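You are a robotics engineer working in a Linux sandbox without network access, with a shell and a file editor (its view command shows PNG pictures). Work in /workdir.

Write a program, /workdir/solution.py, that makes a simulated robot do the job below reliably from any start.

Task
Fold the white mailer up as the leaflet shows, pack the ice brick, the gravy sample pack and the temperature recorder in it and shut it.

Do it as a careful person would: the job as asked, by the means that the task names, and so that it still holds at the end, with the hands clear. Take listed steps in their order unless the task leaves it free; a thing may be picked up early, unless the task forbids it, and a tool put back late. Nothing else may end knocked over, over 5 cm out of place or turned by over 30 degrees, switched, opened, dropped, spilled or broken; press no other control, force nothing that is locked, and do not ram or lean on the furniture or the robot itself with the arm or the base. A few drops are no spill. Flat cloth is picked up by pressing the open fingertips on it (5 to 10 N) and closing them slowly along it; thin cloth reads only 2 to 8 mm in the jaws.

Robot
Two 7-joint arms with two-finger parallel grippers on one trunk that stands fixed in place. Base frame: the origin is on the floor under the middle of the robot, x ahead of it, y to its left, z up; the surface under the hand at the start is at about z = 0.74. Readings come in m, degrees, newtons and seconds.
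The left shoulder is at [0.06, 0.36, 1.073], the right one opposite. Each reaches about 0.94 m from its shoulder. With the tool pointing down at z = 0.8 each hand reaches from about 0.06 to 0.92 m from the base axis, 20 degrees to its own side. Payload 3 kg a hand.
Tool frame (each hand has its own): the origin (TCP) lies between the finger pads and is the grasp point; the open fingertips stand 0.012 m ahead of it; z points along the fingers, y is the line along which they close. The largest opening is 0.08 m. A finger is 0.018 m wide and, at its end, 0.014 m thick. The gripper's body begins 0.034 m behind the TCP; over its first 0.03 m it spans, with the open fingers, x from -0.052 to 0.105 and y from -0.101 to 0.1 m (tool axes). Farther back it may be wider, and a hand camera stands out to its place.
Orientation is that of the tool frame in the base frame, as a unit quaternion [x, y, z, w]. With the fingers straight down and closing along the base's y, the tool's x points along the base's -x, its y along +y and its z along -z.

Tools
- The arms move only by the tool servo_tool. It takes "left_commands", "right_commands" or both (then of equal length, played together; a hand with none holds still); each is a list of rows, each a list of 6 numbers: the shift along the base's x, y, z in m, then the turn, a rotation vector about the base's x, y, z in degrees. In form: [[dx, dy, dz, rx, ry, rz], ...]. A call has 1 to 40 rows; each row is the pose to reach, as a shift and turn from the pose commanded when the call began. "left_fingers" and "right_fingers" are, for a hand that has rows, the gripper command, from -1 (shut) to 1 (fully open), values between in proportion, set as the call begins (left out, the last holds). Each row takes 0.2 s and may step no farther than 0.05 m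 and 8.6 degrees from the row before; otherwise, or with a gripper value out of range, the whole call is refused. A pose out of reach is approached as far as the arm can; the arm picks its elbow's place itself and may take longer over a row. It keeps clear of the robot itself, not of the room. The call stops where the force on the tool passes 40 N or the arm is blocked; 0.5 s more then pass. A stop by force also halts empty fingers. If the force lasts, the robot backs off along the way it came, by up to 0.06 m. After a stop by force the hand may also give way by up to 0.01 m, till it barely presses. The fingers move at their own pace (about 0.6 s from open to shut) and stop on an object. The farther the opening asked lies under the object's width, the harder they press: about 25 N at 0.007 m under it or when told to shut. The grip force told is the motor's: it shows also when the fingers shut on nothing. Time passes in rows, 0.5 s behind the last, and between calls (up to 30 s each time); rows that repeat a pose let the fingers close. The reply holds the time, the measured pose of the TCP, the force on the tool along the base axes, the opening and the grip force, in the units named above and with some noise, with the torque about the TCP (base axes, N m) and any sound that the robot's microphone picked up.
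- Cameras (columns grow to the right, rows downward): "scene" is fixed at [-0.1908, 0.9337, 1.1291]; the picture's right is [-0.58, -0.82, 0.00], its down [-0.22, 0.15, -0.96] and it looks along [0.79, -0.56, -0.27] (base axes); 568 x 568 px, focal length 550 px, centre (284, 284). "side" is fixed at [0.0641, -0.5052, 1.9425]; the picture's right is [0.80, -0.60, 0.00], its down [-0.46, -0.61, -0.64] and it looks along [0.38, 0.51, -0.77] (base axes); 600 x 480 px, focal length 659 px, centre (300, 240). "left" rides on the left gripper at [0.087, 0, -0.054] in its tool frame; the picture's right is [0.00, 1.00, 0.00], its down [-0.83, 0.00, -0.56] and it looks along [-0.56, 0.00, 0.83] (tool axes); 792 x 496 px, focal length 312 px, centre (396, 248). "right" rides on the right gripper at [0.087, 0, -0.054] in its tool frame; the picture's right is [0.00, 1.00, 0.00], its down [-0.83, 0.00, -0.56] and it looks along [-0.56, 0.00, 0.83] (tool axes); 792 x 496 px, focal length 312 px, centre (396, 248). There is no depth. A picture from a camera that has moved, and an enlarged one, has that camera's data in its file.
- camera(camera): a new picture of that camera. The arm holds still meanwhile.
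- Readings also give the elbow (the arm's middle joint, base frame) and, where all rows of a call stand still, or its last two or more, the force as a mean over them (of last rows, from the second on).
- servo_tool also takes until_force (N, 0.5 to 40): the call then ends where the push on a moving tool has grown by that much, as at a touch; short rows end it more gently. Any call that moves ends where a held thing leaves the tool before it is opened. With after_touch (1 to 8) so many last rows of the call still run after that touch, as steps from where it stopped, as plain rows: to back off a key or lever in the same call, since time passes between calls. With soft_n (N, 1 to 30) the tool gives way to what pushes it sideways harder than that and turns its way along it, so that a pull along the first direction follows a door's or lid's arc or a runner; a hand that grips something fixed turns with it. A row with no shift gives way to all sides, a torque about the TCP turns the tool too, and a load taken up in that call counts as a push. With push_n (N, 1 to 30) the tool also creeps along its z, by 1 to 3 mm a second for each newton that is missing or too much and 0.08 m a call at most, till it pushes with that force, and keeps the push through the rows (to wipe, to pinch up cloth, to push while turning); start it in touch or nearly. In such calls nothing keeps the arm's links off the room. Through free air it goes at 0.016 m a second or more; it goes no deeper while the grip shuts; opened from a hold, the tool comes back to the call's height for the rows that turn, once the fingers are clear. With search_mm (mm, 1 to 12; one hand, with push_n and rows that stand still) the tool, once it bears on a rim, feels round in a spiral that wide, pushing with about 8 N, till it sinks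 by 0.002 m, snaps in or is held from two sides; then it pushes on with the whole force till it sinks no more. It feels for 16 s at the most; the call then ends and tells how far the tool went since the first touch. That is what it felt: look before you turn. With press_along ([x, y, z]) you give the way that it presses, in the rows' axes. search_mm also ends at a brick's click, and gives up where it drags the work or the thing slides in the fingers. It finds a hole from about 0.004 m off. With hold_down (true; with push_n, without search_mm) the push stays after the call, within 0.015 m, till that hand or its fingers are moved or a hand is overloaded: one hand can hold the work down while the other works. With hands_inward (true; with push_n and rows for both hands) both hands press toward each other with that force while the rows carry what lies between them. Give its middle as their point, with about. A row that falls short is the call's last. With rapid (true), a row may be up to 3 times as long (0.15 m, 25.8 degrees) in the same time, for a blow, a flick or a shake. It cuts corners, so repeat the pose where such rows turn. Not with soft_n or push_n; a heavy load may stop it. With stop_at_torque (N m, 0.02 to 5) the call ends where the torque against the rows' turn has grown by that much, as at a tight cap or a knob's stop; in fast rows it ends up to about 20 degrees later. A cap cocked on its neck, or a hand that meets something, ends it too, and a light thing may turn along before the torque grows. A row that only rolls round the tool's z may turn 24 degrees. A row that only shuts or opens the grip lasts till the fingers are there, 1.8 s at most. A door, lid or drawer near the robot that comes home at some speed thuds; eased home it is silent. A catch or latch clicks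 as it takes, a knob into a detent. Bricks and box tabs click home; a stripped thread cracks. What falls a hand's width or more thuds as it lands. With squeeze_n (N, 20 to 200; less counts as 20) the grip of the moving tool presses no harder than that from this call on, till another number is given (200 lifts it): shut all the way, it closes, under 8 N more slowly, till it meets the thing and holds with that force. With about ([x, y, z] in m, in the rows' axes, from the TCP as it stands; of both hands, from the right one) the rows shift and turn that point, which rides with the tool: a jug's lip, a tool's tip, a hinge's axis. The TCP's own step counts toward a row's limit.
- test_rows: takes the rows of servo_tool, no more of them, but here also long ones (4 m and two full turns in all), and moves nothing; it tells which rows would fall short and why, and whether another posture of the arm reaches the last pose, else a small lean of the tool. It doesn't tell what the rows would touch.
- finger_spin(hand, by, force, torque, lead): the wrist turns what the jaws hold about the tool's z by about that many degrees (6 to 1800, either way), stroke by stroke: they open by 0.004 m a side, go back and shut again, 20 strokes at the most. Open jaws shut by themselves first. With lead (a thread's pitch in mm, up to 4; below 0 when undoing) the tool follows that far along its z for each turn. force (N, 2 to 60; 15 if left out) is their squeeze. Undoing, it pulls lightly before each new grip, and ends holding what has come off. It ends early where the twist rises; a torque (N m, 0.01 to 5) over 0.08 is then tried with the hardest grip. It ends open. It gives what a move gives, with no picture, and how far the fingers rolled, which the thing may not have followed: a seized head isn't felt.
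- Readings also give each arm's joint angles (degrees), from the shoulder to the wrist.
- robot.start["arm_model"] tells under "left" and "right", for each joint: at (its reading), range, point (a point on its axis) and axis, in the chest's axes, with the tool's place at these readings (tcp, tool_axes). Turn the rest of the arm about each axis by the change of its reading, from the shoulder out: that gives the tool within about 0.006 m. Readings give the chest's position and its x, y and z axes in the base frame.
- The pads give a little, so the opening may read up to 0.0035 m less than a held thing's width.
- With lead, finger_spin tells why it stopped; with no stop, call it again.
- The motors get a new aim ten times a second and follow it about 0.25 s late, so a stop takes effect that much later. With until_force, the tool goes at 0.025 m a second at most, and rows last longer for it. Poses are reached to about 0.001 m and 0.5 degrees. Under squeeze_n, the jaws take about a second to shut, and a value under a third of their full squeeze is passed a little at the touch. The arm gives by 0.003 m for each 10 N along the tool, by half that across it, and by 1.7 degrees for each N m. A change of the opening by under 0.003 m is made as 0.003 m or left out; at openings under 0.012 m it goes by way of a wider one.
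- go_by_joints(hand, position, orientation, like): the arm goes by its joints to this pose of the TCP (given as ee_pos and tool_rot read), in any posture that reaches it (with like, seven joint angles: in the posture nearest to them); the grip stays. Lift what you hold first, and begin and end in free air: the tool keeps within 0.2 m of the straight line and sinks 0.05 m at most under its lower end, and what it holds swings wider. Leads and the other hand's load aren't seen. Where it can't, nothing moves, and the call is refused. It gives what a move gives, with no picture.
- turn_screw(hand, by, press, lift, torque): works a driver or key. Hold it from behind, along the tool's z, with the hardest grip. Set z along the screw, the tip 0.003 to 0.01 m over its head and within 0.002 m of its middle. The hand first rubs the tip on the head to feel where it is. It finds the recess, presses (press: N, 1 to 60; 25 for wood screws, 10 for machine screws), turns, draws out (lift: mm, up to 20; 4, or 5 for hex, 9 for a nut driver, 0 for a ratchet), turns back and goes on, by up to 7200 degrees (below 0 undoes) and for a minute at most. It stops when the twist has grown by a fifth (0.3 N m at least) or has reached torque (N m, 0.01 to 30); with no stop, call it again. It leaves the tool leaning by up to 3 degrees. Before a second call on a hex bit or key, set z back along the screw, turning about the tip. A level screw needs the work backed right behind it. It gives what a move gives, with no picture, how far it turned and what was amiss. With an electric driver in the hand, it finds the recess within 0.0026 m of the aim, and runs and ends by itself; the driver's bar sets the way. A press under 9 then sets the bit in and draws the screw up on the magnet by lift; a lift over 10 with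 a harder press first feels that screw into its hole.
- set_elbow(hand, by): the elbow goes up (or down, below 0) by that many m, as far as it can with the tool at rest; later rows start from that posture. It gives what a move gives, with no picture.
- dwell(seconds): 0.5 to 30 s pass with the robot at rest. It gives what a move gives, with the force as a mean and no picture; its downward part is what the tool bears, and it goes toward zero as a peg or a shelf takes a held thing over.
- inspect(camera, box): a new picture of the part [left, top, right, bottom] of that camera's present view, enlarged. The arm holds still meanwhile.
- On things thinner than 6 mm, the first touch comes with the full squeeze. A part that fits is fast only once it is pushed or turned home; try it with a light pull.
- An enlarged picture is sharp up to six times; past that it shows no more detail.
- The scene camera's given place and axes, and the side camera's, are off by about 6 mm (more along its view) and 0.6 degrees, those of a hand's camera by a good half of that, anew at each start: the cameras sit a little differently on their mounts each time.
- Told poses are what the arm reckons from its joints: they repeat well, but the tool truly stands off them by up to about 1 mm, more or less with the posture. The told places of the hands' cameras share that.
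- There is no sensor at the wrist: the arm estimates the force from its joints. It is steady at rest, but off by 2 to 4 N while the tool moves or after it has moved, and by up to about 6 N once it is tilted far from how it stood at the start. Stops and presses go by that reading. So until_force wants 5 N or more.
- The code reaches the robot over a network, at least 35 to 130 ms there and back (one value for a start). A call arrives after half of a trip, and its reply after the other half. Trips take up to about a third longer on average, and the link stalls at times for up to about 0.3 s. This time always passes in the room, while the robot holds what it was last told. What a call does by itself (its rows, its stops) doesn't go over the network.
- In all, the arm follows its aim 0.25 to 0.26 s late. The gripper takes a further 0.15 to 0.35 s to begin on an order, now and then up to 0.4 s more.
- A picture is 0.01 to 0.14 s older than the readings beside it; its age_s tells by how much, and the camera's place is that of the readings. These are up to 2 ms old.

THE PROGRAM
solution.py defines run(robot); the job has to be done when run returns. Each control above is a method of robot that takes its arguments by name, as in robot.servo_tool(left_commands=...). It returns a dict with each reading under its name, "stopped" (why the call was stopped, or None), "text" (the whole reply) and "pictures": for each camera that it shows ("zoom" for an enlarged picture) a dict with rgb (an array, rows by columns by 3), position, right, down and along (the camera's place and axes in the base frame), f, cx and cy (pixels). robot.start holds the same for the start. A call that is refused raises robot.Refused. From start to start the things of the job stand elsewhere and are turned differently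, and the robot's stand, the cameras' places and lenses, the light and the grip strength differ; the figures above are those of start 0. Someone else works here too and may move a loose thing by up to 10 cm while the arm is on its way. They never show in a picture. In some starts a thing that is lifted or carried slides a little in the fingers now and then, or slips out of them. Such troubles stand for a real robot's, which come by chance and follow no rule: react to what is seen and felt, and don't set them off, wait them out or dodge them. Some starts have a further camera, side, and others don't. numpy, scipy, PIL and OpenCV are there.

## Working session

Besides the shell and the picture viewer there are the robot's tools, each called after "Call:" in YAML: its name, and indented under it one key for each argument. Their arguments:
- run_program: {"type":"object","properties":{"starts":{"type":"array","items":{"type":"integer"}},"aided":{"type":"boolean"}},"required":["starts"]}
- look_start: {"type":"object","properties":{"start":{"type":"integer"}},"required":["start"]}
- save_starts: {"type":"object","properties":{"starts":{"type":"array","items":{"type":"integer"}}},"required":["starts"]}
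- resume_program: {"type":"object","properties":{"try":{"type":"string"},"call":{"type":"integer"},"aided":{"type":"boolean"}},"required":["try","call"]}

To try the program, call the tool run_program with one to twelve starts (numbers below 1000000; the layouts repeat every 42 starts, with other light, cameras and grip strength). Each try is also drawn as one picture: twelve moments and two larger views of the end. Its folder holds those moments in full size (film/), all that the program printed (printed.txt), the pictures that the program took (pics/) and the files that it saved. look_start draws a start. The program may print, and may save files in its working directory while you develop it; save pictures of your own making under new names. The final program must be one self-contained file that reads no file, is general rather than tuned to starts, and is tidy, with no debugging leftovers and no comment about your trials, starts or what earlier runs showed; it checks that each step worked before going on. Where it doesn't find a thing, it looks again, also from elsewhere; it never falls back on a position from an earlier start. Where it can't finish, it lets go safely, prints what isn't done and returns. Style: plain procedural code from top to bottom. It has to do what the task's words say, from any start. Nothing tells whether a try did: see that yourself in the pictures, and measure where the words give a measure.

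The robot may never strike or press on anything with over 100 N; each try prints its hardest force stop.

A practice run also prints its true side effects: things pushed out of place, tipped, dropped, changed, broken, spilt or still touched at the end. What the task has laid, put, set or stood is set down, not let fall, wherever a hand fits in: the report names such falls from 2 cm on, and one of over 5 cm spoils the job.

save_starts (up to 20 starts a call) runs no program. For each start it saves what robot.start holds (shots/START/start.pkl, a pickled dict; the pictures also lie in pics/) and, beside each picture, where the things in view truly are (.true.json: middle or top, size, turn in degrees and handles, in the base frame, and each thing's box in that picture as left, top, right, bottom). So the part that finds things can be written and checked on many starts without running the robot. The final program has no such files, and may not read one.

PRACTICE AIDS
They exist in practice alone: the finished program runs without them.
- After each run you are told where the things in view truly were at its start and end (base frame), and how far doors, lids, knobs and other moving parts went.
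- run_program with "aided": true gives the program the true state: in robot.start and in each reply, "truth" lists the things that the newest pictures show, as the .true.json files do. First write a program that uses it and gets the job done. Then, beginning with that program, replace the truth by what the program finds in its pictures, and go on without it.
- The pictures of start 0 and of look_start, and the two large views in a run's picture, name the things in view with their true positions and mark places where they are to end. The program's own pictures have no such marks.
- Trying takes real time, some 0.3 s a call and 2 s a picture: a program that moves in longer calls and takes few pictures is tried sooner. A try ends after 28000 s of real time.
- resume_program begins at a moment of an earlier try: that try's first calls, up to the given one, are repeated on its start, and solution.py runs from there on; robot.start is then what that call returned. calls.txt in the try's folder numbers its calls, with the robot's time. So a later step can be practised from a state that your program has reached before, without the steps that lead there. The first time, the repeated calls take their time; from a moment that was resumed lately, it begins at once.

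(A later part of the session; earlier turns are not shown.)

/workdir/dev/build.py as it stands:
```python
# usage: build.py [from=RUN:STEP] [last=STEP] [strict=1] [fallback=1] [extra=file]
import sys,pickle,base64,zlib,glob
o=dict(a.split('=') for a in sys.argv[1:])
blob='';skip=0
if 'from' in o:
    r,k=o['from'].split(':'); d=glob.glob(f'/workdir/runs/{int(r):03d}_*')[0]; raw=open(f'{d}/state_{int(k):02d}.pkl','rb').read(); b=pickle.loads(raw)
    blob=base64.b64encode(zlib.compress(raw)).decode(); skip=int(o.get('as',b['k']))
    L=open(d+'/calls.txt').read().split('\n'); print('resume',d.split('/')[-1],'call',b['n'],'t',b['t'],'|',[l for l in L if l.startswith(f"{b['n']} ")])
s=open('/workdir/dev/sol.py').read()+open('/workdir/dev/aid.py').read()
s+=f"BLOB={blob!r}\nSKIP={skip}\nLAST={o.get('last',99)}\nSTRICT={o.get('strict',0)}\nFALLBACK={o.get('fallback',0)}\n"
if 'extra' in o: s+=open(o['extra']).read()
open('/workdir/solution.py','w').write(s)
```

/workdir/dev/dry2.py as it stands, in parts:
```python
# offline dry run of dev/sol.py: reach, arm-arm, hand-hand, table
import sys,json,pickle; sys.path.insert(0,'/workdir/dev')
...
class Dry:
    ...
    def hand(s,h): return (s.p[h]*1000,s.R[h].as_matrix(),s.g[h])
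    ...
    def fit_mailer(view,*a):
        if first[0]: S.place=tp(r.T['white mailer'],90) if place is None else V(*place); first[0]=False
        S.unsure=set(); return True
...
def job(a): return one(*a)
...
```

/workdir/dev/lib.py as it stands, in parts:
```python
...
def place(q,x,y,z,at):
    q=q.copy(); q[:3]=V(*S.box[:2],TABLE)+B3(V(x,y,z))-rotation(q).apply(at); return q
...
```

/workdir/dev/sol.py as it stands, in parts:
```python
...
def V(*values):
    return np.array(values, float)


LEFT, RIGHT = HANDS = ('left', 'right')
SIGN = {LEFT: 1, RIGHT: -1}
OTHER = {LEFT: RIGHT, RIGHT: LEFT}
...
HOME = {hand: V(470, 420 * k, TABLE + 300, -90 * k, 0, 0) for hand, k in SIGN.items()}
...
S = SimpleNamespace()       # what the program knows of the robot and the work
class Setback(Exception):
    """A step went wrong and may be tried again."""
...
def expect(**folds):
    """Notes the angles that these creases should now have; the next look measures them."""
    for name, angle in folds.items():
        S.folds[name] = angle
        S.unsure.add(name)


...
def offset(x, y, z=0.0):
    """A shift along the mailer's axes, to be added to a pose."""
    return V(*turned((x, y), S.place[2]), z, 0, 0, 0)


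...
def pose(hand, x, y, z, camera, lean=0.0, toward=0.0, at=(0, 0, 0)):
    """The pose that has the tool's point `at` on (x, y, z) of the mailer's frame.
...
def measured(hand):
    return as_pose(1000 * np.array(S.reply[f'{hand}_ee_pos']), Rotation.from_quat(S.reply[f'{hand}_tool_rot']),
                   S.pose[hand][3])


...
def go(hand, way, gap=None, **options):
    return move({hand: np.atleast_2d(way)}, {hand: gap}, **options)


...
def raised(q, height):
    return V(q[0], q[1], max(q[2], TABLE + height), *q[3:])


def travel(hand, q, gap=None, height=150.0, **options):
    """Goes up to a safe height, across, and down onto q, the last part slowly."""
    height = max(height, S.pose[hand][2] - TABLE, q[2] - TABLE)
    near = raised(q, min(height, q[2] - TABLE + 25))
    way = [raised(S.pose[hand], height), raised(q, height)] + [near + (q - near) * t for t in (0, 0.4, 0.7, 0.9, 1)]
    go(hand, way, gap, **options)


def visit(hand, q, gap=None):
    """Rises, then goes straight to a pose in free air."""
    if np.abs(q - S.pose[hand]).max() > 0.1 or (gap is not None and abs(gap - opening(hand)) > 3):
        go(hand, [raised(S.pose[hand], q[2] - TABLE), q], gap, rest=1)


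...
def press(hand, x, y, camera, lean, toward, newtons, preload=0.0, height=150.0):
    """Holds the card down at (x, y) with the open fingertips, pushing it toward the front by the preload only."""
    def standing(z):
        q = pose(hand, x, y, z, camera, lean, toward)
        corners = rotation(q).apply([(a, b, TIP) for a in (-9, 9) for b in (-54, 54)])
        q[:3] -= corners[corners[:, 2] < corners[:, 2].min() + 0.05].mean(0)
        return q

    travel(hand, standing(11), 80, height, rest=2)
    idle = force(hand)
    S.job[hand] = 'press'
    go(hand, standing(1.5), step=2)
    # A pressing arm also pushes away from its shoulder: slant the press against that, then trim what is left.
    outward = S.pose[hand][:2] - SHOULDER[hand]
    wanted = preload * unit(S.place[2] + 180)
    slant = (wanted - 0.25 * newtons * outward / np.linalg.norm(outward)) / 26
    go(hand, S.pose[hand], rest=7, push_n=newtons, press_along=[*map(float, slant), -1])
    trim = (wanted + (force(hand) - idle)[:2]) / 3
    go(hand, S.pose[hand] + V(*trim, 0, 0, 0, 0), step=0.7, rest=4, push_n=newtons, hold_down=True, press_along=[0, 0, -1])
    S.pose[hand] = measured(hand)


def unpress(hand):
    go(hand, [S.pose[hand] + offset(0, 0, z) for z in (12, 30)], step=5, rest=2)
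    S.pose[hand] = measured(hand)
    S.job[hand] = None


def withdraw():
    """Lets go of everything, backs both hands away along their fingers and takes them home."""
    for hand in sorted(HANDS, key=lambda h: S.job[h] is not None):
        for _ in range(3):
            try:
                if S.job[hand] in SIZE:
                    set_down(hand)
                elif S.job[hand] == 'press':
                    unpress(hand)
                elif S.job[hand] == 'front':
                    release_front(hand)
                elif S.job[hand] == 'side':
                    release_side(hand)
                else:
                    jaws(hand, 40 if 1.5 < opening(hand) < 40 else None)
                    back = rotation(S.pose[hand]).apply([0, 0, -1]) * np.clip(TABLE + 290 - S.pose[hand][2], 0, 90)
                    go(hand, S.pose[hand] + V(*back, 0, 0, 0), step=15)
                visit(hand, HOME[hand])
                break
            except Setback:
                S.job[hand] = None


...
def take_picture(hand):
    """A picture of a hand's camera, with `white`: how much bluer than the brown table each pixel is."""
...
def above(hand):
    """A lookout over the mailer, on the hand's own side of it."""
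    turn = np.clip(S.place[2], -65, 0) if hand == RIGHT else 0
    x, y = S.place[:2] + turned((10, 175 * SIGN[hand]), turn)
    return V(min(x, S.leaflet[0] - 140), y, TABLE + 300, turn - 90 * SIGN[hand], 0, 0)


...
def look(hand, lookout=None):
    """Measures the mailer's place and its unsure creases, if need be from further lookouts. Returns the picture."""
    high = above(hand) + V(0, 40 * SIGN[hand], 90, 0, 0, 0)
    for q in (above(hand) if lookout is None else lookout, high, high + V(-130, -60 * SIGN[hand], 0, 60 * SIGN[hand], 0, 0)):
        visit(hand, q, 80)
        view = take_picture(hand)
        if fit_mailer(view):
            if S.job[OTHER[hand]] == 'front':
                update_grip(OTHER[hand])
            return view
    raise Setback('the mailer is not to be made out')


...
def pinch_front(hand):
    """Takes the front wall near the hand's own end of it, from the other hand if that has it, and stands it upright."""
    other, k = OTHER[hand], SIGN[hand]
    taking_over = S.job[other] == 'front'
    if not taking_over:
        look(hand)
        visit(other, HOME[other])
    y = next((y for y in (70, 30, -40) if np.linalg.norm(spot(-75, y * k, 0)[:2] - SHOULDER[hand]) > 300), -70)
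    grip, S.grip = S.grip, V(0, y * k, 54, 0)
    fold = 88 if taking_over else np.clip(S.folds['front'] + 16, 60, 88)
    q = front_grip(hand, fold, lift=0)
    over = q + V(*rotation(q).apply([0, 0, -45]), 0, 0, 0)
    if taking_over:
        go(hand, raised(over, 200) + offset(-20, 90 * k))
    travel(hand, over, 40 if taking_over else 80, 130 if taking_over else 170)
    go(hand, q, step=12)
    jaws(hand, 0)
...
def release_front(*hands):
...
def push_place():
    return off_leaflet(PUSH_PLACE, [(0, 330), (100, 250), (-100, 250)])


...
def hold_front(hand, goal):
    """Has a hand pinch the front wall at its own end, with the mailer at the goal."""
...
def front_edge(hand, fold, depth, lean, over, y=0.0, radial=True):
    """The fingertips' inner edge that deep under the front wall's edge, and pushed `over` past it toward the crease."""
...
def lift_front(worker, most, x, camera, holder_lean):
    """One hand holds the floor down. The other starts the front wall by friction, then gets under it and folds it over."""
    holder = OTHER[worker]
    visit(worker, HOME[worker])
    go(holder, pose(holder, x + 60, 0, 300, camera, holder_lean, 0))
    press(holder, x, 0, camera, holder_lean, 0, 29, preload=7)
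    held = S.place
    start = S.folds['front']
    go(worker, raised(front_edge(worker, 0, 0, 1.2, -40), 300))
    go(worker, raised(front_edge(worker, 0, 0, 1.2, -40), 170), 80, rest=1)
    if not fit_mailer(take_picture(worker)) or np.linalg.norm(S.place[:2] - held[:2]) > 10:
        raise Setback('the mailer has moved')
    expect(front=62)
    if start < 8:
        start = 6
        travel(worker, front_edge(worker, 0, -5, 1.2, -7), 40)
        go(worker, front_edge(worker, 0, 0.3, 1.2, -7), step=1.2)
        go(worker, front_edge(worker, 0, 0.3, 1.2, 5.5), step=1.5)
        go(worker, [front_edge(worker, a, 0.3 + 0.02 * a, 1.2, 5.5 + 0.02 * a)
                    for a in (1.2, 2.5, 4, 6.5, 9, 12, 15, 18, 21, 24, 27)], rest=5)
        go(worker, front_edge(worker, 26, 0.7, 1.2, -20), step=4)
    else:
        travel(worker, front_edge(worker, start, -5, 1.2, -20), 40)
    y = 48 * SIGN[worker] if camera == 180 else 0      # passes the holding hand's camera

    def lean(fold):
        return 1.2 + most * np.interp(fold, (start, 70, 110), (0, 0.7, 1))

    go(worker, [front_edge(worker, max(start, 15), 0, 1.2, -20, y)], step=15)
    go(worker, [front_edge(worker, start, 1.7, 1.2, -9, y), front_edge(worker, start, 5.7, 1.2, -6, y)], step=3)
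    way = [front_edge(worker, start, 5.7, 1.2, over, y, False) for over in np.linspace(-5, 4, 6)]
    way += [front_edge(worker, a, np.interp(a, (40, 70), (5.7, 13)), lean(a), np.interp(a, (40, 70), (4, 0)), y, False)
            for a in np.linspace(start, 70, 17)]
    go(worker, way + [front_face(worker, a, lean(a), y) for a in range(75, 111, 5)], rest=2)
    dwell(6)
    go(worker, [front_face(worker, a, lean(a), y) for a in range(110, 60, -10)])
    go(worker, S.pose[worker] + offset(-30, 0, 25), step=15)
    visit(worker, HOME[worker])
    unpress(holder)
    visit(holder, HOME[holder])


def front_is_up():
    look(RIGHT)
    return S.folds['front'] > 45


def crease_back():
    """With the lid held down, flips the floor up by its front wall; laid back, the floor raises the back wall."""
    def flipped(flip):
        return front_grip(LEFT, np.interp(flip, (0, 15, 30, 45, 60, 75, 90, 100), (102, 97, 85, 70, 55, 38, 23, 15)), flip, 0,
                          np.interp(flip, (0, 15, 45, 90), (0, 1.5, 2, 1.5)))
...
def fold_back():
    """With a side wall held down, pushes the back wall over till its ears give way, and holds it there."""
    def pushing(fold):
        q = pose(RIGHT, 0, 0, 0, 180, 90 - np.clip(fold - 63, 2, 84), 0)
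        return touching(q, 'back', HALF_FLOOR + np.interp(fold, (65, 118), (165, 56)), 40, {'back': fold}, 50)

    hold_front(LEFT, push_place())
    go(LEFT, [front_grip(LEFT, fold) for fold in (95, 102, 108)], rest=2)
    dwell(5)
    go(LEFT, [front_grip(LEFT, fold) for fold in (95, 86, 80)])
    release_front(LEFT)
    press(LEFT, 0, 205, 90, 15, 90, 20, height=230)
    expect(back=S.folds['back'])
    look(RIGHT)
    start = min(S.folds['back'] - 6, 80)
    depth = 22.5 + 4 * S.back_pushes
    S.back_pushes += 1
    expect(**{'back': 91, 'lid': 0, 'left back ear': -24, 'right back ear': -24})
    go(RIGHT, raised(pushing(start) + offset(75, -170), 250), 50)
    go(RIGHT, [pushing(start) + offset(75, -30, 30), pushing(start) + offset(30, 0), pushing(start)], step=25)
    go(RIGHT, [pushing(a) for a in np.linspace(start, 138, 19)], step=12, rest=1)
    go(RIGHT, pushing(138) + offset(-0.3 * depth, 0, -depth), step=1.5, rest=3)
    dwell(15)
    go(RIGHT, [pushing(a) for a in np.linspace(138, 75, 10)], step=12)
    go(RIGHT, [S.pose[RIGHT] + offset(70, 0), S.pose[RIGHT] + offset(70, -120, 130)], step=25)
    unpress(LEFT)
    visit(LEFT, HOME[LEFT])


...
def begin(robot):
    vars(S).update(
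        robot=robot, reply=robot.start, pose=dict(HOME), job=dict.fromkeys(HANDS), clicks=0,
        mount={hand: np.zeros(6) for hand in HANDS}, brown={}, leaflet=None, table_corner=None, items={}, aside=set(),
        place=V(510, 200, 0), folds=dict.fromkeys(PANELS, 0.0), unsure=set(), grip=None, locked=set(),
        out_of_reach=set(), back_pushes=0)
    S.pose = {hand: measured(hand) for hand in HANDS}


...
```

```bash
cd /workdir && grep -n -A22 "^def press" dev/lib_071.py | cut -c1-220; grep -n -A8 "^def unpress" dev/lib_071.py | cut -c1-220; cat /tmp/dry.txt | cut -c1-230
```

```text
128:def press(h,x,y,cam,lean=0,gap=80,n=20,z=3,to=None,via=150,pre=0,toward=180):
129-    to=cam if to is None else to
130-    travel(h,stand(h,x,y,z+8,cam,lean,to,gap),gap=gap,z=via,hold=2); f0=force(h); go(h,stand(h,x,y,z-1.5,cam,lean,to,gap),step=2)
131-    out=S.pose[h][:2]-V(60,360 if h=='left' else -360); out/=np.linalg.norm(out)
132-    want=pre*cs(S.box[2]+toward); d=(want-.25*n*out)/26
133-    go(h,S.pose[h],hold=7,push_n=n,press_along=[*map(float,d),-1]); f1=force(h)-f0
134-    err=want+f1[:2]
135-    go(h,S.pose[h]+V(*(err/3),0,0,0,0),step=.7,hold=4,push_n=n,hold_down=True,press_along=[0,0,-1])
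136-    S.info=f'want{-want} f0{f0} f1{f1} f2{force(h)-f0}'
137-    S.pose[h]=measured(h) if not S.dry else S.pose[h]
138-def unpress(h):
139-    go(h,[up(h,12),up(h,30)],step=5,hold=2)
140-    if not S.dry: S.pose[h]=measured(h)
141-TIP=12.6
142-def skew(h,x,y,z,out,lean,gap,side=1):
143-    """camera toward `out`; inner lower edge of the lower finger at (x,y,z); only one corner is lowest"""
144-    return P(h,x,y,z+(gap/2+14)*.02,out,np.hypot(lean,1.2),out+side*np.degrees(np.arctan2(1.2,lean)),at=(-9,0,TIP))
145-def raise_flap(h,name,hinge,out,L,top,gap=30,wait=0,leanmax=40):
146-    def E(a,depth=0,lean=1.2,over=0,radial=True):
147-        c,s=cs(a); d=V(L*c+1.5*s,1.5+L*s-1.5*c)-over*(V(c,s) if radial else V(1,0))
148-        d-=depth*V(np.sin(np.radians(lean)),1)
149-        return skew(h,*(V(*hinge)+cs(out)*d[0]),d[1],out,lean,gap)
150-    travel(h,E(0,-5,over=-7),gap=gap); go(h,E(0,.3,over=-7),step=1.2)
138:def unpress(h):
139-    go(h,[up(h,12),up(h,30)],step=5,hold=2)
140-    if not S.dry: S.pose[h]=measured(h)
141-TIP=12.6
142-def skew(h,x,y,z,out,lean,gap,side=1):
143-    """camera toward `out`; inner lower edge of the lower finger at (x,y,z); only one corner is lowest"""
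144-    return P(h,x,y,z+(gap/2+14)*.02,out,np.hypot(lean,1.2),out+side*np.degrees(np.arctan2(1.2,lean)),at=(-9,0,TIP))
145-def raise_flap(h,name,hinge,out,L,top,gap=30,wait=0,leanmax=40):
146-    def E(a,depth=0,lean=1.2,over=0,radial=True):
start 1 [435. 200. -12.] calls 95 t 275

start 2 [548. 176. -32.] calls 95 t 275
  lift_front:1017<raise_front:1003 arm -60 fore/l7 row 16/18
  lift_front:1018<raise_front:1003 arm -52 fore/j6 row 2/5
  lift_front:1024<raise_front:1003 arm -45 fore/j6 row 0/10
  lift_front:1045<raise_front:1003 arm 4 fore/j6 row 2/3
  lift_front:1046<raise_front:1003 arm -33 fore/l7 row 6/23
start 4 [382. 284.  18.] calls 115 t 324
  survey:713 arm 6 j6/l7 row 10/12
  release_front:901<hold_front:942<crease_back:1062 arm -41 j6/handU row 4/5
  look:595<pinch_front:867<hold_front:935<crease_back:1062 arm -35 j6/handU row 0/12
start 5 [470. 168.  11.] calls 104 t 291

start 6 [548. 261. -40.] calls 103 t 286
  lift_front:1013<raise_front:1003 right reach -12 row 11/12 [ 33.  67.  33.  21.  -9.  96. -94.]
  press:336<lift_front:1014<raise_front:1003 right reach -12 row 0/16 [ 34.  67.  28.  21.  -5.  96. -94.]
  lift_front:1048<raise_front:1003 right reach -3 row 6/25 [ 37.  62.  25.  30.  -1.  90. -90.]
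start 7 [543. 179. -98.] calls 103 t 286

start 8 [508. 188.  28.] calls 104 t 297

start 9 [588. 178. -47.] calls 94 t 268
  crease_back:1067 arm 3 pilot/j6 row 0/3
  crease_back:1071 arm 3 pilot/j6 row 0/10
start 10 [626. 175.  38.] calls 104 t 298
  press:336<lift_front:1014<raise_front:1003 left leaflet 3 wrist
  press:339<lift_front:1014<raise_front:1003 left leaflet 3 wrist
  press:344<lift_front:1014<raise_front:1003 left leaflet 3 wrist
  press:346<lift_front:1014<raise_front:1003 left leaflet 3 wrist
  unpress:351<lift_front:1047<raise_front:1003 left leaflet 5 wrist
  crease_back:1067 arm 3 pilot/j6 row 0/3
  crease_back:1071 arm 3 pilot/j6 row 0/10
start 11 [537. 253.  -6.] calls 104 t 298
  lift_front:1017<raise_front:1003 arm -20 fore/l7 row 17/18
  lift_front:1018<raise_front:1003 arm -19 fore/l7 row 0/5
  lift_front:1024<raise_front:1003 arm -7 fore/l7 row 2/10
  lift_front:1046<raise_front:1003 arm 4 fore/l7 row 4/24
start 12 [608. 291.  71.] calls 104 t 299

start 13 [509. 205.  -1.] calls 104 t 294

start 14 [574. 244. 109.] calls 104 t 297

start 15 [535. 204. -12.] calls 104 t 293
  lift_front:1017<raise_front:1003 arm -26 fore/l7 row 16/17
  lift_front:1018<raise_front:1003 arm -25 fore/l7 row 0/5
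  lift_front:1024<raise_front:1003 arm -14 fore/l7 row 2/10
  lift_front:1046<raise_front:1003 arm -2 fore/l7 row 4/23
start 16 [473. 165. -23.] calls 104 t 289
  lift_front:1017<raise_front:1003 arm -30 fore/j6 row 16/17
  lift_front:1018<raise_front:1003 arm -32 fore/j6 row 0/5
  lift_front:1024<raise_front:1003 arm -18 fore/j6 row 0/10
  unpress:351<crease_back:1072 arm -0 j6/j6 row 6/9
  fold_back:1090 arm -4 fore/l7 row 2/5
start 17 [561. 145. -10.] calls 104 t 290
  lift_front:1017<raise_front:1003 arm -15 fore/l7 row 15/16
  lift_front:1018<raise_front:1003 arm -14 fore/l7 row 0/5
  lift_front:1024<raise_front:1003 arm -14 fore/l7 row 2/10
start 18 [480. 222.  16.] calls 95 t 279
  crease_back:1067 arm 3 pilot/j6 row 0/3
  crease_back:1071 arm 3 pilot/j6 row 0/10
start 19 [529. 244. -23.] calls 104 t 289
  lift_front:1017<raise_front:1003 arm -59 fore/j6 row 18/19
  lift_front:1018<raise_front:1003 arm -66 fore/j6 row 0/5
  lift_front:1024<raise_front:1003 arm -40 fore/j6 row 0/10
  lift_front:1046<raise_front:1003 arm -24 fore/j6 row 4/24
  fold_back:1090 arm 7 fore/l7 row 2/5
```

```bash
cd /workdir && cat > /tmp/p.py <<'EOF'
import re
s=open('dev/sol.py').read()
def rep(a,b,n=1):
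    global s
    assert s.count(a)>=1 and (n==0 or s.count(a)==n),(s.count(a),a)
    s=s.replace(a,b)
EOF
cp /tmp/p.py dev/p.py
cat > /tmp/e.py <<'EOF'
exec(open('/workdir/dev/p.py').read())
rep("""    S.job[hand] = 'press'
""","""    S.job[hand], S.preload = 'press', preload
""")
rep("""    go(hand, [S.pose[hand] + offset(0, 0, z) for z in (12, 30)], step=5, rest=2)
    S.pose[hand] = measured(hand)
    S.job[hand] = None
""","""    \"\"\"Eases the push and lifts the hand. The card may jerk as it comes free, which stops the arm but does no harm.\"\"\"
    S.job[hand] = None
    try:
        go(hand, [S.pose[hand] + offset(S.preload / 4, 0, z) for z in (1, 12, 30)], step=5, rest=2)
        S.pose[hand] = measured(hand)
    except Setback:
        go(hand, S.pose[hand] + offset(0, 0, 20), step=5, rest=2)
""")
rep("""    high = above(hand) + V(0, 40 * SIGN[hand], 90, 0, 0, 0)
""","""    if S.job[OTHER[hand]] is None:
        visit(OTHER[hand], HOME[OTHER[hand]])
    high = above(hand) + V(0, 40 * SIGN[hand], 90, 0, 0, 0)
""")
rep("""        look(hand)
        visit(other, HOME[other])
    y = next(""","""        look(hand)
    y = next(""")
rep("""            release_front(hand)
        elif np""","""            visit(other, HOME[other])
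            release_front(hand)
        elif np""")
rep("""    hold_front(LEFT, push_place())
""","""    hold_front(LEFT, push_place())
    visit(RIGHT, HOME[RIGHT])
""")
rep("""    visit(worker, HOME[worker])
    go(holder, pose(holder, x + 60, 0, 300, camera, holder_lean, 0))
    press(holder, x, 0, camera, holder_lean, 0, 29, preload=7)
    held = S.place
    start = S.folds['front']
    go(worker, raised(front_edge(worker, 0, 0, 1.2, -40), 300))
    go(worker, raised(front_edge(worker, 0, 0, 1.2, -40), 170), 80, rest=1)
    if not fit_mailer(take_picture(worker)) or np.linalg.norm(S.place[:2] - held[:2]) > 10:
        raise Setback('the mailer has moved')
    expect(front=62)
    if start < 8:
        start = 6
        travel(worker, front_edge(worker, 0, -5, 1.2, -7), 40)
        go(""","""    visit(holder, HOME[holder])
    travel(worker, raised(front_edge(worker, 0, 0, 1.2, -35), 60), 80)
    go(holder, pose(holder, x + 60, 0, 220, camera, holder_lean, 0))
    press(holder, x, 0, camera, holder_lean, 0, 29, preload=7)
    held, start = S.place, S.folds['front']
    if not fit_mailer(take_picture(worker)) or np.linalg.norm(S.place[:2] - held[:2]) > 10:
        raise Setback('the mailer has moved')
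    expect(front=62)
    if start < 8:
        start = 6
        go(worker, front_edge(worker, 0, -5, 1.2, -7), 40, step=10, rest=1)
        go(""")
rep("""    else:
        travel(worker, front_edge(worker, start, -5, 1.2, -20), 40)
    y = 48""","""    y = 48""")
rep("""    go(worker, [front_edge(worker, max(start, 15), 0, 1.2, -20, y)], step=15)""","""    go(worker, [front_edge(worker, max(start, 15), 0, 1.2, -20, y)], 40, step=15)""")
rep("""    go(worker, S.pose[worker] + offset(-30, 0, 25), step=15)
    visit(worker, HOME[worker])
    unpress(holder)
    visit(holder, HOME[holder])
""","""    go(worker, raised(front_edge(worker, 0, 0, 1.2, -25), 70), step=15)
    unpress(holder)
    go(holder, [pose(holder, x + 60, 0, 220, camera, holder_lean, 0), HOME[holder]])
    visit(worker, HOME[worker])
""")
rep("grip=None, locked=set(),\n        out_of_reach","grip=None, locked=set(),\n        preload=0, out_of_reach")
open('dev/sol.py','w').write(s)
EOF
python3 /tmp/e.py && time python3 dev/dry2.py 4 2 4 6 7 11 14 15 16 17 19 3 9 | cut -c1-200
```

```text
start 2 [548. 176. -32.] calls 95 t 278
  lift_front:1019<raise_front:1009 arm -36 j6/l7 row 12/23
  lift_front:1020<raise_front:1009 arm 4 handL/l7 row 2/9; hand 0 wrist/body row 2/9
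  lift_front:1049<raise_front:1009 arm -5 handL/l7 row 10/14; hand -9 body/wrist row 10/14
  lift_front:1050<raise_front:1009 arm -32 j6/l7 row 4/25
start 4 [382. 284.  18.] calls 115 t 326
  survey:719 arm 6 j6/l7 row 10/12
start 6 [548. 261. -40.] calls 105 t 298

start 7 [543. 179. -98.] calls 105 t 298

start 11 [537. 253.  -6.] calls 104 t 301
  lift_front:1019<raise_front:1009 arm -29 j6/l7 row 12/23
  lift_front:1050<raise_front:1009 arm -31 j6/l7 row 4/25
start 14 [574. 244. 109.] calls 104 t 298

start 15 [535. 204. -12.] calls 104 t 296
  lift_front:1019<raise_front:1009 arm 1 j6/l7 row 12/23
  lift_front:1050<raise_front:1009 arm 1 j6/l7 row 4/24
start 16 [473. 165. -23.] calls 104 t 292

start 17 [561. 145. -10.] calls 104 t 294

start 19 [529. 244. -23.] calls 104 t 292
  lift_front:1019<raise_front:1009 arm -67 j6/l7 row 12/23; hand -17 body2/body2 row 12/23
  lift_front:1049<raise_front:1009 hand 0 wrist/body row 12/15
  lift_front:1050<raise_front:1009 arm -69 j6/l7 row 4/26; hand -10 body2/body2 row 4/26
start 3 [541. 143.  64.] calls 86 t 261

start 9 [588. 178. -47.] calls 96 t 279

real	1m12.858s
user	2m19.848s
sys	0m1.167s
```

```bash
cd /workdir && cat > /tmp/e.py <<'EOF'
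exec(open('/workdir/dev/p.py').read())
rep("""    visit(holder, HOME[holder])
    travel(worker, raised(front_edge(worker, 0, 0, 1.2, -35), 60), 80)
    go(holder, pose(holder, x + 60, 0, 220, camera, holder_lean, 0))
    press(holder, x, 0, camera, holder_lean, 0, 29, preload=7)
""","""    ready, over = raised(front_edge(worker, 0, 0, 1.2, -30), 50), pose(holder, x + 60, 0, 220, camera, holder_lean, 0)
    under_forearm = [ready + offset(0, -260, 150), ready + offset(0, -180), ready]
    way_in = under_forearm if camera == 180 else [raised(ready, 250), ready]
    visit(worker, HOME[worker])
    go(holder, over)
    press(holder, x, 0, camera, holder_lean, 0, 29, preload=7)
    go(worker, way_in, 80, rest=1)
""")
rep("""    go(worker, raised(front_edge(worker, 0, 0, 1.2, -25), 70), step=15)
    unpress(holder)
    go(holder, [pose(holder, x + 60, 0, 220, camera, holder_lean, 0), HOME[holder]])
    visit(worker, HOME[worker])
""","""    go(worker, ready, step=15)
    go(worker, way_in[::-1] + [HOME[worker]])
    unpress(holder)
    go(holder, [over, HOME[holder]])
""")
open('dev/sol.py','w').write(s)
EOF
python3 /tmp/e.py && time python3 dev/dry2.py 2 0 1 2 3 4 5 6 7 8 9 10 11 12 13 14 15 16 17 18 19 | grep -v '^$' | cut -c1-200;  python3 dev/build.py strict=1 fallback=1
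```

```text
start 0 [456. 249.   0.] calls 60 t 148
start 1 [435. 200. -12.] calls 51 t 129
start 2 [548. 176. -32.] calls 51 t 131
  lift_front:1047<raise_front:1009 arm 7 fore/j6 row 26/33
start 3 [541. 143.  64.] calls 42 t 108
start 4 [382. 284.  18.] calls 60 t 152
  survey:719 arm 6 j6/l7 row 10/12
start 5 [470. 168.  11.] calls 60 t 144
start 6 [548. 261. -40.] calls 59 t 139
start 7 [543. 179. -98.] calls 59 t 137
start 8 [508. 188.  28.] calls 60 t 149
start 9 [588. 178. -47.] calls 50 t 122
start 10 [626. 175.  38.] calls 60 t 149
  press:336<lift_front:1023<raise_front:1009 left leaflet 3 wrist
  press:339<lift_front:1023<raise_front:1009 left leaflet 3 wrist
  press:344<lift_front:1023<raise_front:1009 left leaflet 3 wrist
  press:346<lift_front:1023<raise_front:1009 left leaflet 3 wrist
  unpress:354<lift_front:1052<raise_front:1009 left leaflet 3 wrist
start 11 [537. 253.  -6.] calls 60 t 152
start 12 [608. 291.  71.] calls 60 t 148
start 13 [509. 205.  -1.] calls 60 t 148
start 14 [574. 244. 109.] calls 60 t 144
start 15 [535. 204. -12.] calls 60 t 147
start 16 [473. 165. -23.] calls 60 t 145
start 17 [561. 145. -10.] calls 60 t 145
start 18 [480. 222.  16.] calls 51 t 132
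start 19 [529. 244. -23.] calls 60 t 144
real	1m8.161s
user	2m4.271s
sys	0m1.081s
```

Call:
run_program:
  starts: [3,0]
  aided: true

```text
start 3: the program ran to its end; ended at 37 s after 19 calls; force stops 0; side effects: none; picture: runs/073_start3/film.png
truly, at the start (base frame, m): white mailer middle [0.541, 0.143, 0.741], turned -26.0 degrees; ice brick middle [0.419, -0.265, 0.748], turned 35.0 degrees; white mailer inside top [0.543, 0.146, 0.743], turned -26.0 degrees; gravy sample pack middle [0.68, -0.27, 0.748], turned -150.0 degrees; temperature recorder middle [0.562, -0.197, 0.748], turned 64.0 degrees; white mailer right back ear middle [0.691, 0.173, 0.741], turned to 0.0 degrees (shut 90.0, open 0.0); white mailer back wall middle [0.582, 0.227, 0.741], turned to -0.0 degrees (shut 90.0, open 0.0); white mailer right lid wing middle [0.723, 0.261, 0.741], turned to 0.0 degrees (shut 90.0, open 0.0); white mailer right outer wall middle [0.661, 0.085, 0.741], turned to -0.0 degrees (shut 90.0, open 0.0); white mailer lid middle [0.622, 0.31, 0.741], turned to -0.0 degrees (shut 90.0, open 0.0); white mailer right wall top middle [0.695, 0.069, 0.741], turned to 0.0 degrees (shut 90.0, open 0.0); white mailer right inner wall middle [0.729, 0.052, 0.741], turned to 0.0 degrees (shut 90.0, open 0.0); white mailer right front ear middle [0.61, 0.007, 0.741], turned to -0.0 degrees (shut 90.0, open 0.0); white mailer left back ear middle [0.472, 0.279, 0.741], turned to 0.0 degrees (shut 90.0, open 0.0); white mailer front wall middle [0.501, 0.059, 0.741], turned to 0.0 degrees (shut 90.0, open 0.0); white mailer tuck flap middle [0.66, 0.389, 0.741], turned to -0.0 degrees (shut 90.0, open 0.0)
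truly, at the end (base frame, m): white mailer middle [0.541, 0.143, 0.741], turned -26.0 degrees; ice brick middle [0.419, -0.265, 0.748], turned 35.0 degrees; white mailer inside top [0.543, 0.146, 0.743], turned -26.0 degrees; gravy sample pack middle [0.68, -0.27, 0.748], turned -150.0 degrees; temperature recorder middle [0.548, -0.27, 0.748], turned 71.0 degrees; white mailer right front ear middle [0.61, 0.007, 0.741], turned to -0.0 degrees (shut 90.0, open 0.0); white mailer front wall middle [0.501, 0.059, 0.741], turned to 0.0 degrees (shut 90.0, open 0.0); white mailer right wall top middle [0.695, 0.069, 0.741], turned to 0.0 degrees (shut 90.0, open 0.0); white mailer right outer wall middle [0.661, 0.085, 0.741], turned to -0.0 degrees (shut 90.0, open 0.0); white mailer right inner wall middle [0.729, 0.052, 0.741], turned to 0.0 degrees (shut 90.0, open 0.0); white mailer left lid wing middle [0.52, 0.359, 0.741], turned to 0.0 degrees (shut 90.0, open 0.0); white mailer left back ear middle [0.472, 0.279, 0.741], turned to 0.0 degrees (shut 90.0, open 0.0); white mailer lid middle [0.622, 0.31, 0.741], turned to -0.0 degrees (shut 90.0, open 0.0); white mailer left front ear middle [0.392, 0.113, 0.741], turned to -0.0 degrees (shut 90.0, open 0.0); white mailer tuck flap middle [0.66, 0.389, 0.741], turned to -0.0 degrees (shut 90.0, open 0.0); white mailer left wall top middle [0.387, 0.217, 0.741], turned to -0.0 degrees (shut 90.0, open 0.0)
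truly, parts that move: white mailer right back ear turns from 90 (shut) to 0 (open) degrees: 0 at the start, 0 to 0 on the way, 0 at the end; white mailer back wall turns from 90 (shut) to 0 (open) degrees: -0 at the start, -0 to -0 on the way, -0 at the end; white mailer right lid wing turns from 90 (shut) to 0 (open) degrees: 0 at the start, 0 to 0 on the way, 0 at the end; white mailer right outer wall turns from 90 (shut) to 0 (open) degrees: -0 at the start, -0 to -0 on the way, -0 at the end; white mailer lid turns from 90 (shut) to 0 (open) degrees: -0 at the start, -0 to -0 on the way, -0 at the end; white mailer right wall top turns from 90 (shut) to 0 (open) degrees: 0 at the start, 0 to 0 on the way, 0 at the end; white mailer right inner wall turns from 90 (shut) to 0 (open) degrees: 0 at the start, 0 to 0 on the way, 0 at the end; white mailer right front ear turns from 90 (shut) to 0 (open) degrees: -0 at the start, -0 to -0 on the way, -0 at the end
Setback: the temperature recorder is not in the fingers

start 0: the program ran to its end; ended at 188 s after 86 calls; force stops 0; side effects: sample box front is still touched; picture: runs/073_start0/film.png
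truly, at the start (base frame, m): white mailer middle [0.456, 0.249, 0.741], turned -90.0 degrees; ice brick middle [0.724, -0.153, 0.748], turned 23.0 degrees; white mailer inside top [0.46, 0.249, 0.743], turned -90.0 degrees; gravy sample pack middle [0.674, -0.015, 0.748], turned -146.0 degrees; temperature recorder middle [0.45, -0.114, 0.748], turned -122.0 degrees; white mailer left outer wall middle [0.455, 0.382, 0.741], turned to -0.0 degrees (shut 90.0, open 0.0); white mailer left wall top middle [0.455, 0.42, 0.741], turned to 0.0 degrees (shut 90.0, open 0.0); white mailer left front ear middle [0.363, 0.37, 0.741], turned to -0.0 degrees (shut 90.0, open 0.0); white mailer left back ear middle [0.547, 0.37, 0.741], turned to 0.0 degrees (shut 90.0, open 0.0); white mailer front wall middle [0.362, 0.248, 0.741], turned to -0.0 degrees (shut 90.0, open 0.0); white mailer left inner wall middle [0.455, 0.457, 0.741], turned to 0.0 degrees (shut 90.0, open 0.0); white mailer back wall middle [0.549, 0.249, 0.741], turned to -0.0 degrees (shut 90.0, open 0.0); white mailer left lid wing middle [0.641, 0.362, 0.741], turned to 0.0 degrees (shut 90.0, open 0.0); white mailer right inner wall middle [0.457, 0.041, 0.741], turned to 0.0 degrees (shut 90.0, open 0.0); white mailer lid middle [0.641, 0.249, 0.741], turned to -0.0 degrees (shut 90.0, open 0.0); white mailer right outer wall middle [0.456, 0.116, 0.741], turned to -0.0 degrees (shut 90.0, open 0.0)
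truly, at the end (base frame, m): white mailer middle [0.52, 0.16, 0.742], turned -140.0 degrees; ice brick middle [0.449, -0.25, 0.748], turned 0.0 degrees; white mailer inside top [0.523, 0.157, 0.743], turned -140.0 degrees; gravy sample pack middle [0.728, -0.25, 0.748], turned -180.0 degrees; temperature recorder middle [0.588, -0.25, 0.748], turned -180.0 degrees; white mailer left front ear middle [0.574, 0.284, 0.775], turned to 0.0 degrees (shut 90.0, open 0.0); white mailer front wall middle [0.481, 0.206, 0.777], turned to 87.3 degrees (shut 90.0, open 0.0); white mailer left outer wall middle [0.622, 0.246, 0.742], turned to 0.0 degrees (shut 90.0, open 0.0); white mailer left wall top middle [0.651, 0.27, 0.742], turned to 0.0 degrees (shut 90.0, open 0.0); white mailer left inner wall middle [0.679, 0.294, 0.742], turned to 0.0 degrees (shut 90.0, open 0.0); white mailer left back ear middle [0.672, 0.168, 0.742], turned to 0.2 degrees (shut 90.0, open 0.0); white mailer back wall middle [0.58, 0.088, 0.742], turned to 0.4 degrees (shut 90.0, open 0.0); white mailer right front ear middle [0.388, 0.128, 0.775], turned to 0.0 degrees (shut 90.0, open 0.0); white mailer right outer wall middle [0.418, 0.074, 0.742], turned to 0.0 degrees (shut 90.0, open 0.0); white mailer right back ear middle [0.487, 0.011, 0.742], turned to 0.0 degrees (shut 90.0, open 0.0); white mailer right wall top middle [0.389, 0.05, 0.742], turned to -0.0 degrees (shut 90.0, open 0.0)
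truly, parts that move: white mailer left outer wall turns from 90 (shut) to 0 (open) degrees: -0 at the start, -0.1 to 0.1 on the way, 0 at the end; white mailer left wall top turns from 90 (shut) to 0 (open) degrees: 0 at the start, 0 to 0 on the way, 0 at the end; white mailer left front ear turns from 90 (shut) to 0 (open) degrees: -0 at the start, -0 to -0 on the way, 0 at the end; white mailer left back ear turns from 90 (shut) to 0 (open) degrees: 0 at the start, 0 to 0.2 on the way, 0.2 at the end; white mailer front wall turns from 90 (shut) to 0 (open) degrees: -0 at the start, -0.2 to 108.5 on the way, 87.3 at the end; white mailer left inner wall turns from 90 (shut) to 0 (open) degrees: 0 at the start, 0 to 0 on the way, 0 at the end; white mailer back wall turns from 90 (shut) to 0 (open) degrees: -0 at the start, -0 to 2.9 on the way, 0.4 at the end; white mailer left lid wing turns from 90 (shut) to 0 (open) degrees: 0 at the start, 0 to 0 on the way, -0 at the end
Setback: the right hand cannot get there
```

```bash
cd /workdir && tail -14 runs/073_start3/log.txt | cut -c1-200; grep -v '^ #' runs/073_start0/log.txt | cut -c1-200; grep -A40 '== 2' runs/073_start0/log.txt | grep '^ #'| sed -n '8,18p' | cut -c1-180; tail -14 runs/073_start0/log.txt | cut -c1-420
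```

```text
I temperature recorder [ 561.5 -196.2   64.5] err[-0.5  0.8  0.5]
== 1 clear_table () after call 11 t=23.3
 #12 31s servo find_item:683<pick:757 r13 m[-297.3 -165.7 93.8] F[1.7 1.7 -1.6] g80.0 j[2,21,15,132,-12,28,-38]
 #13 31s camer take_picture:440<find_item:684
I temperature recorder [ 562.2 -194.9   63.7] err[ 0.2  2.1 -0.3]
 #14 33s servo pick:760<move_aside:797 r3 m[-295.2 -166.2 41.2] F[1.8 1.7 -0.8] g80.0 j[4,29,12,130,-15,23,-35]
 #15 34s servo pick:761<move_aside:797 r6 m[-295.3 -165.5 19.5] F[0. 1.4 0.9] g80.0 j[5,32,11,129,-16,20,-34]
 #16 37s servo pick:763<move_aside:797 r5 m[-295.2 -165.3 19.3] F[1.4 0.3 -0.3] g28.3 j[6,32,11,129,-16,20,-34]
WITHDRAW Setback('the temperature recorder is not in the fingers')
 #17 37s camer withdraw:1523
 #18 37s camer withdraw:1523
 #19 37s camer withdraw:1523
EXIT
END 36.7 19
== 0 survey () after call 0 t=0.0
V r ok a0.99/259 6s at[451.4 244.6 0.1] moved[-58.6 44.6 0.1] err[-4.6 -4.4 0.1] tilt0
CAL True [455.5 248.5   0.1] [-0.5 -0.5  0.1] {'left': [-0.12, 0.81, -1.18, -0.29, 0.58, 0.05], 'right': [1.69, 1.38, -0.93, 0.4, -0.03, -0.0]} [np.float32(0.99), np.float32(0.99), np.float32(1.0), np
I ice brick None true[ 724. -153.   23.] boxNone
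I ice brick [ 722.8 -154.1   22.7] err[-1.2 -1.1 -0.3]
I gravy sample pack [677.8 -15.1  35.4] err[ 3.8 -0.1  1.4]
I temperature recorder [ 449.1 -114.3   59.1] err[-0.9 -0.3  1.1]
== 1 clear_table () after call 13 t=30.1
I ice brick [ 722.6 -153.5   22.4] err[-1.4 -0.5 -0.6]
I temperature recorder [ 449.2 -114.2   58.4] err[-0.8 -0.2  0.4]
I gravy sample pack [673.9 -15.4  34.1] err[-0.1 -0.4  0.1]
== 2 raise_front () after call 43 t=85.2
V r ok a1.00/312 0s at[455.5 248.2 0.1] moved[-0. -0.4 -0. ] err[-0.5 -0.8 0.1] tilt0
V r ok a0.93/73 0s at[454.7 248.4 0.1] moved[-0.8 0.2 0. ] err[-0.3 -0.6 0.1] tilt0
V r ok a1.00/308 1s at[452.5 248.7 0.1] moved[-2.2 0.3 -0. ] err[-0.5 -0.3 0.1] tilt0 front=61/62
CHECK front_is_up True
== 3 crease_back () after call 71 t=161.8
V l ok a1.00/304 0s at[452.7 248.8 0.1] moved[0.2 0.1 0. ] err[-0.3 -0.2 0.1] tilt0
WITHDRAW OutOfReach('the right hand cannot get there')
EXIT
END 187.3 86
 #51 102s servo press:339<lift_front:1023 l5 m[38.6 -0.4 18.1] F[2.1 -3.8 4.6] g80.1 j[17,37,-5,116,11,65,3]
 #52 104s servo press:344<lift_front:1023 l8 m[38.5 -0.4 17.7] F[3. -5. 32.] g80.1 j[17,36,-5,116,11,65,3]
 #53 106s servo press:346<lift_front:1023 l7 m[38.3 -0.4 17.7] F[8.5 -3.2 27.5] g80.1 j[17,36,-5,117,11,64,3]
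 #54 112s servo lift_front:1024<raise_front:1009 r23 m[-167.3 -0.6 49.8] F[-0.5 -1.4 1.8] g80.1 j[-77,-48,144,102,40,41,46]
 #55 112s camer take_picture:440<lift_front:1026
 #56 114s servo lift_front:1031<raise_front:1009 r5 m[-143.4 -0.5 18.6] F[-1.2 -2.1 2.5] g40.0 j[-80,-54,145,98,44,41,42]
 #57 115s servo lift_front:1032<raise_front:1009 r5 m[-144.3 0.2 12.9] F[-2.6 -2.6 0.2] g40.0 j[-80,-54,145,98,44,40,42]
 #58 117s servo lift_front:1033<raise_front:1009 r9 m[-136.4 -0.2 12.9] F[-11.3 -3.4 4.3] g39.8 j[-81,-55,145,97,44,41,41]
 #59 121s servo lift_front:1034<raise_front:1009 r16 m[-130.3 0.8 41.8] F[-14.7 -3.2 1.6] g40.3 j[-80,-52,143,98,43,44,42]
 #60 123s servo lift_front:1036<raise_front:1009 r7 m[-148.5 -0.4 51.7] F[-0.6 -1.7 1.3] g40.0 j[-77,-50,142,100,42,43,43]
 #61 124s servo lift_front:1042<raise_front:1009 r4 m[-154.6 -48.3 36.3] F[-1.1 -1.6 0.8] g40.0 j[-76,-46,143,111,45,36,39]
 #76 174s servo pinch_front:882<hold_front:940 l4 m[-71.7 70.2 54.1] F[1.5 -2.8 2.5] g80.1 j[-81,-35,114,161,108,25,-156]
 #77 177s servo pinch_front:883<hold_front:940 l5 m[-70.6 70. 57. ] F[3.5 0.5 5.8] g3.1 j[-80,-35,113,162,108,24,-157]
 #78 178s servo pinch_front:891<hold_front:940 l3 m[-60.2 69.7 58.8] F[-0.9 -1.5 10.1] g2.9 j[-85,-32,112,160,82,28,-138]
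 #79 180s servo pinch_front:892<hold_front:940 l6 m[-59.8 69.7 58.8] F[-1.6 -1.5 15.8] g2.9 j[-85,-32,112,160,82,28,-138]
 #80 180s servo pinch_front:894<hold_front:940 l1 m[-61.8 69.8 59.3] F[1.4 -0.5 0.7] g2.9 j[-84,-32,111,160,80,29,-137]
 #81 183s servo carry:931<hold_front:943 l11 m[-61.5 69.2 66.9] F[0.1 0.5 -0.2] g2.9 j[-103,-40,121,135,64,38,-171]
 #82 184s servo carry:932<hold_front:943 l2 m[-61.5 69.1 60.1] F[1.7 -2.9 1.8] g2.9 j[-104,-41,123,135,65,38,-172]
 #83 187s servo look:601<hold_front:945 r14 m[39.4 -192.7 299.6] F[-0.8 -0.8 1.5] g80.1 j[-52,27,105,129,-30,62,26] !! right hand out of reach, approached as far as the arm can: row 13 (row 13: the arm would meet the other arm; short by 0.034 m and 4.0 degrees)
WITHDRAW OutOfReach('the right hand cannot get there')
 #84 187s camer withdraw:1523
 #85 187s camer withdraw:1523
 #86 187s camer withdraw:1523
EXIT
END 187.3 86
```

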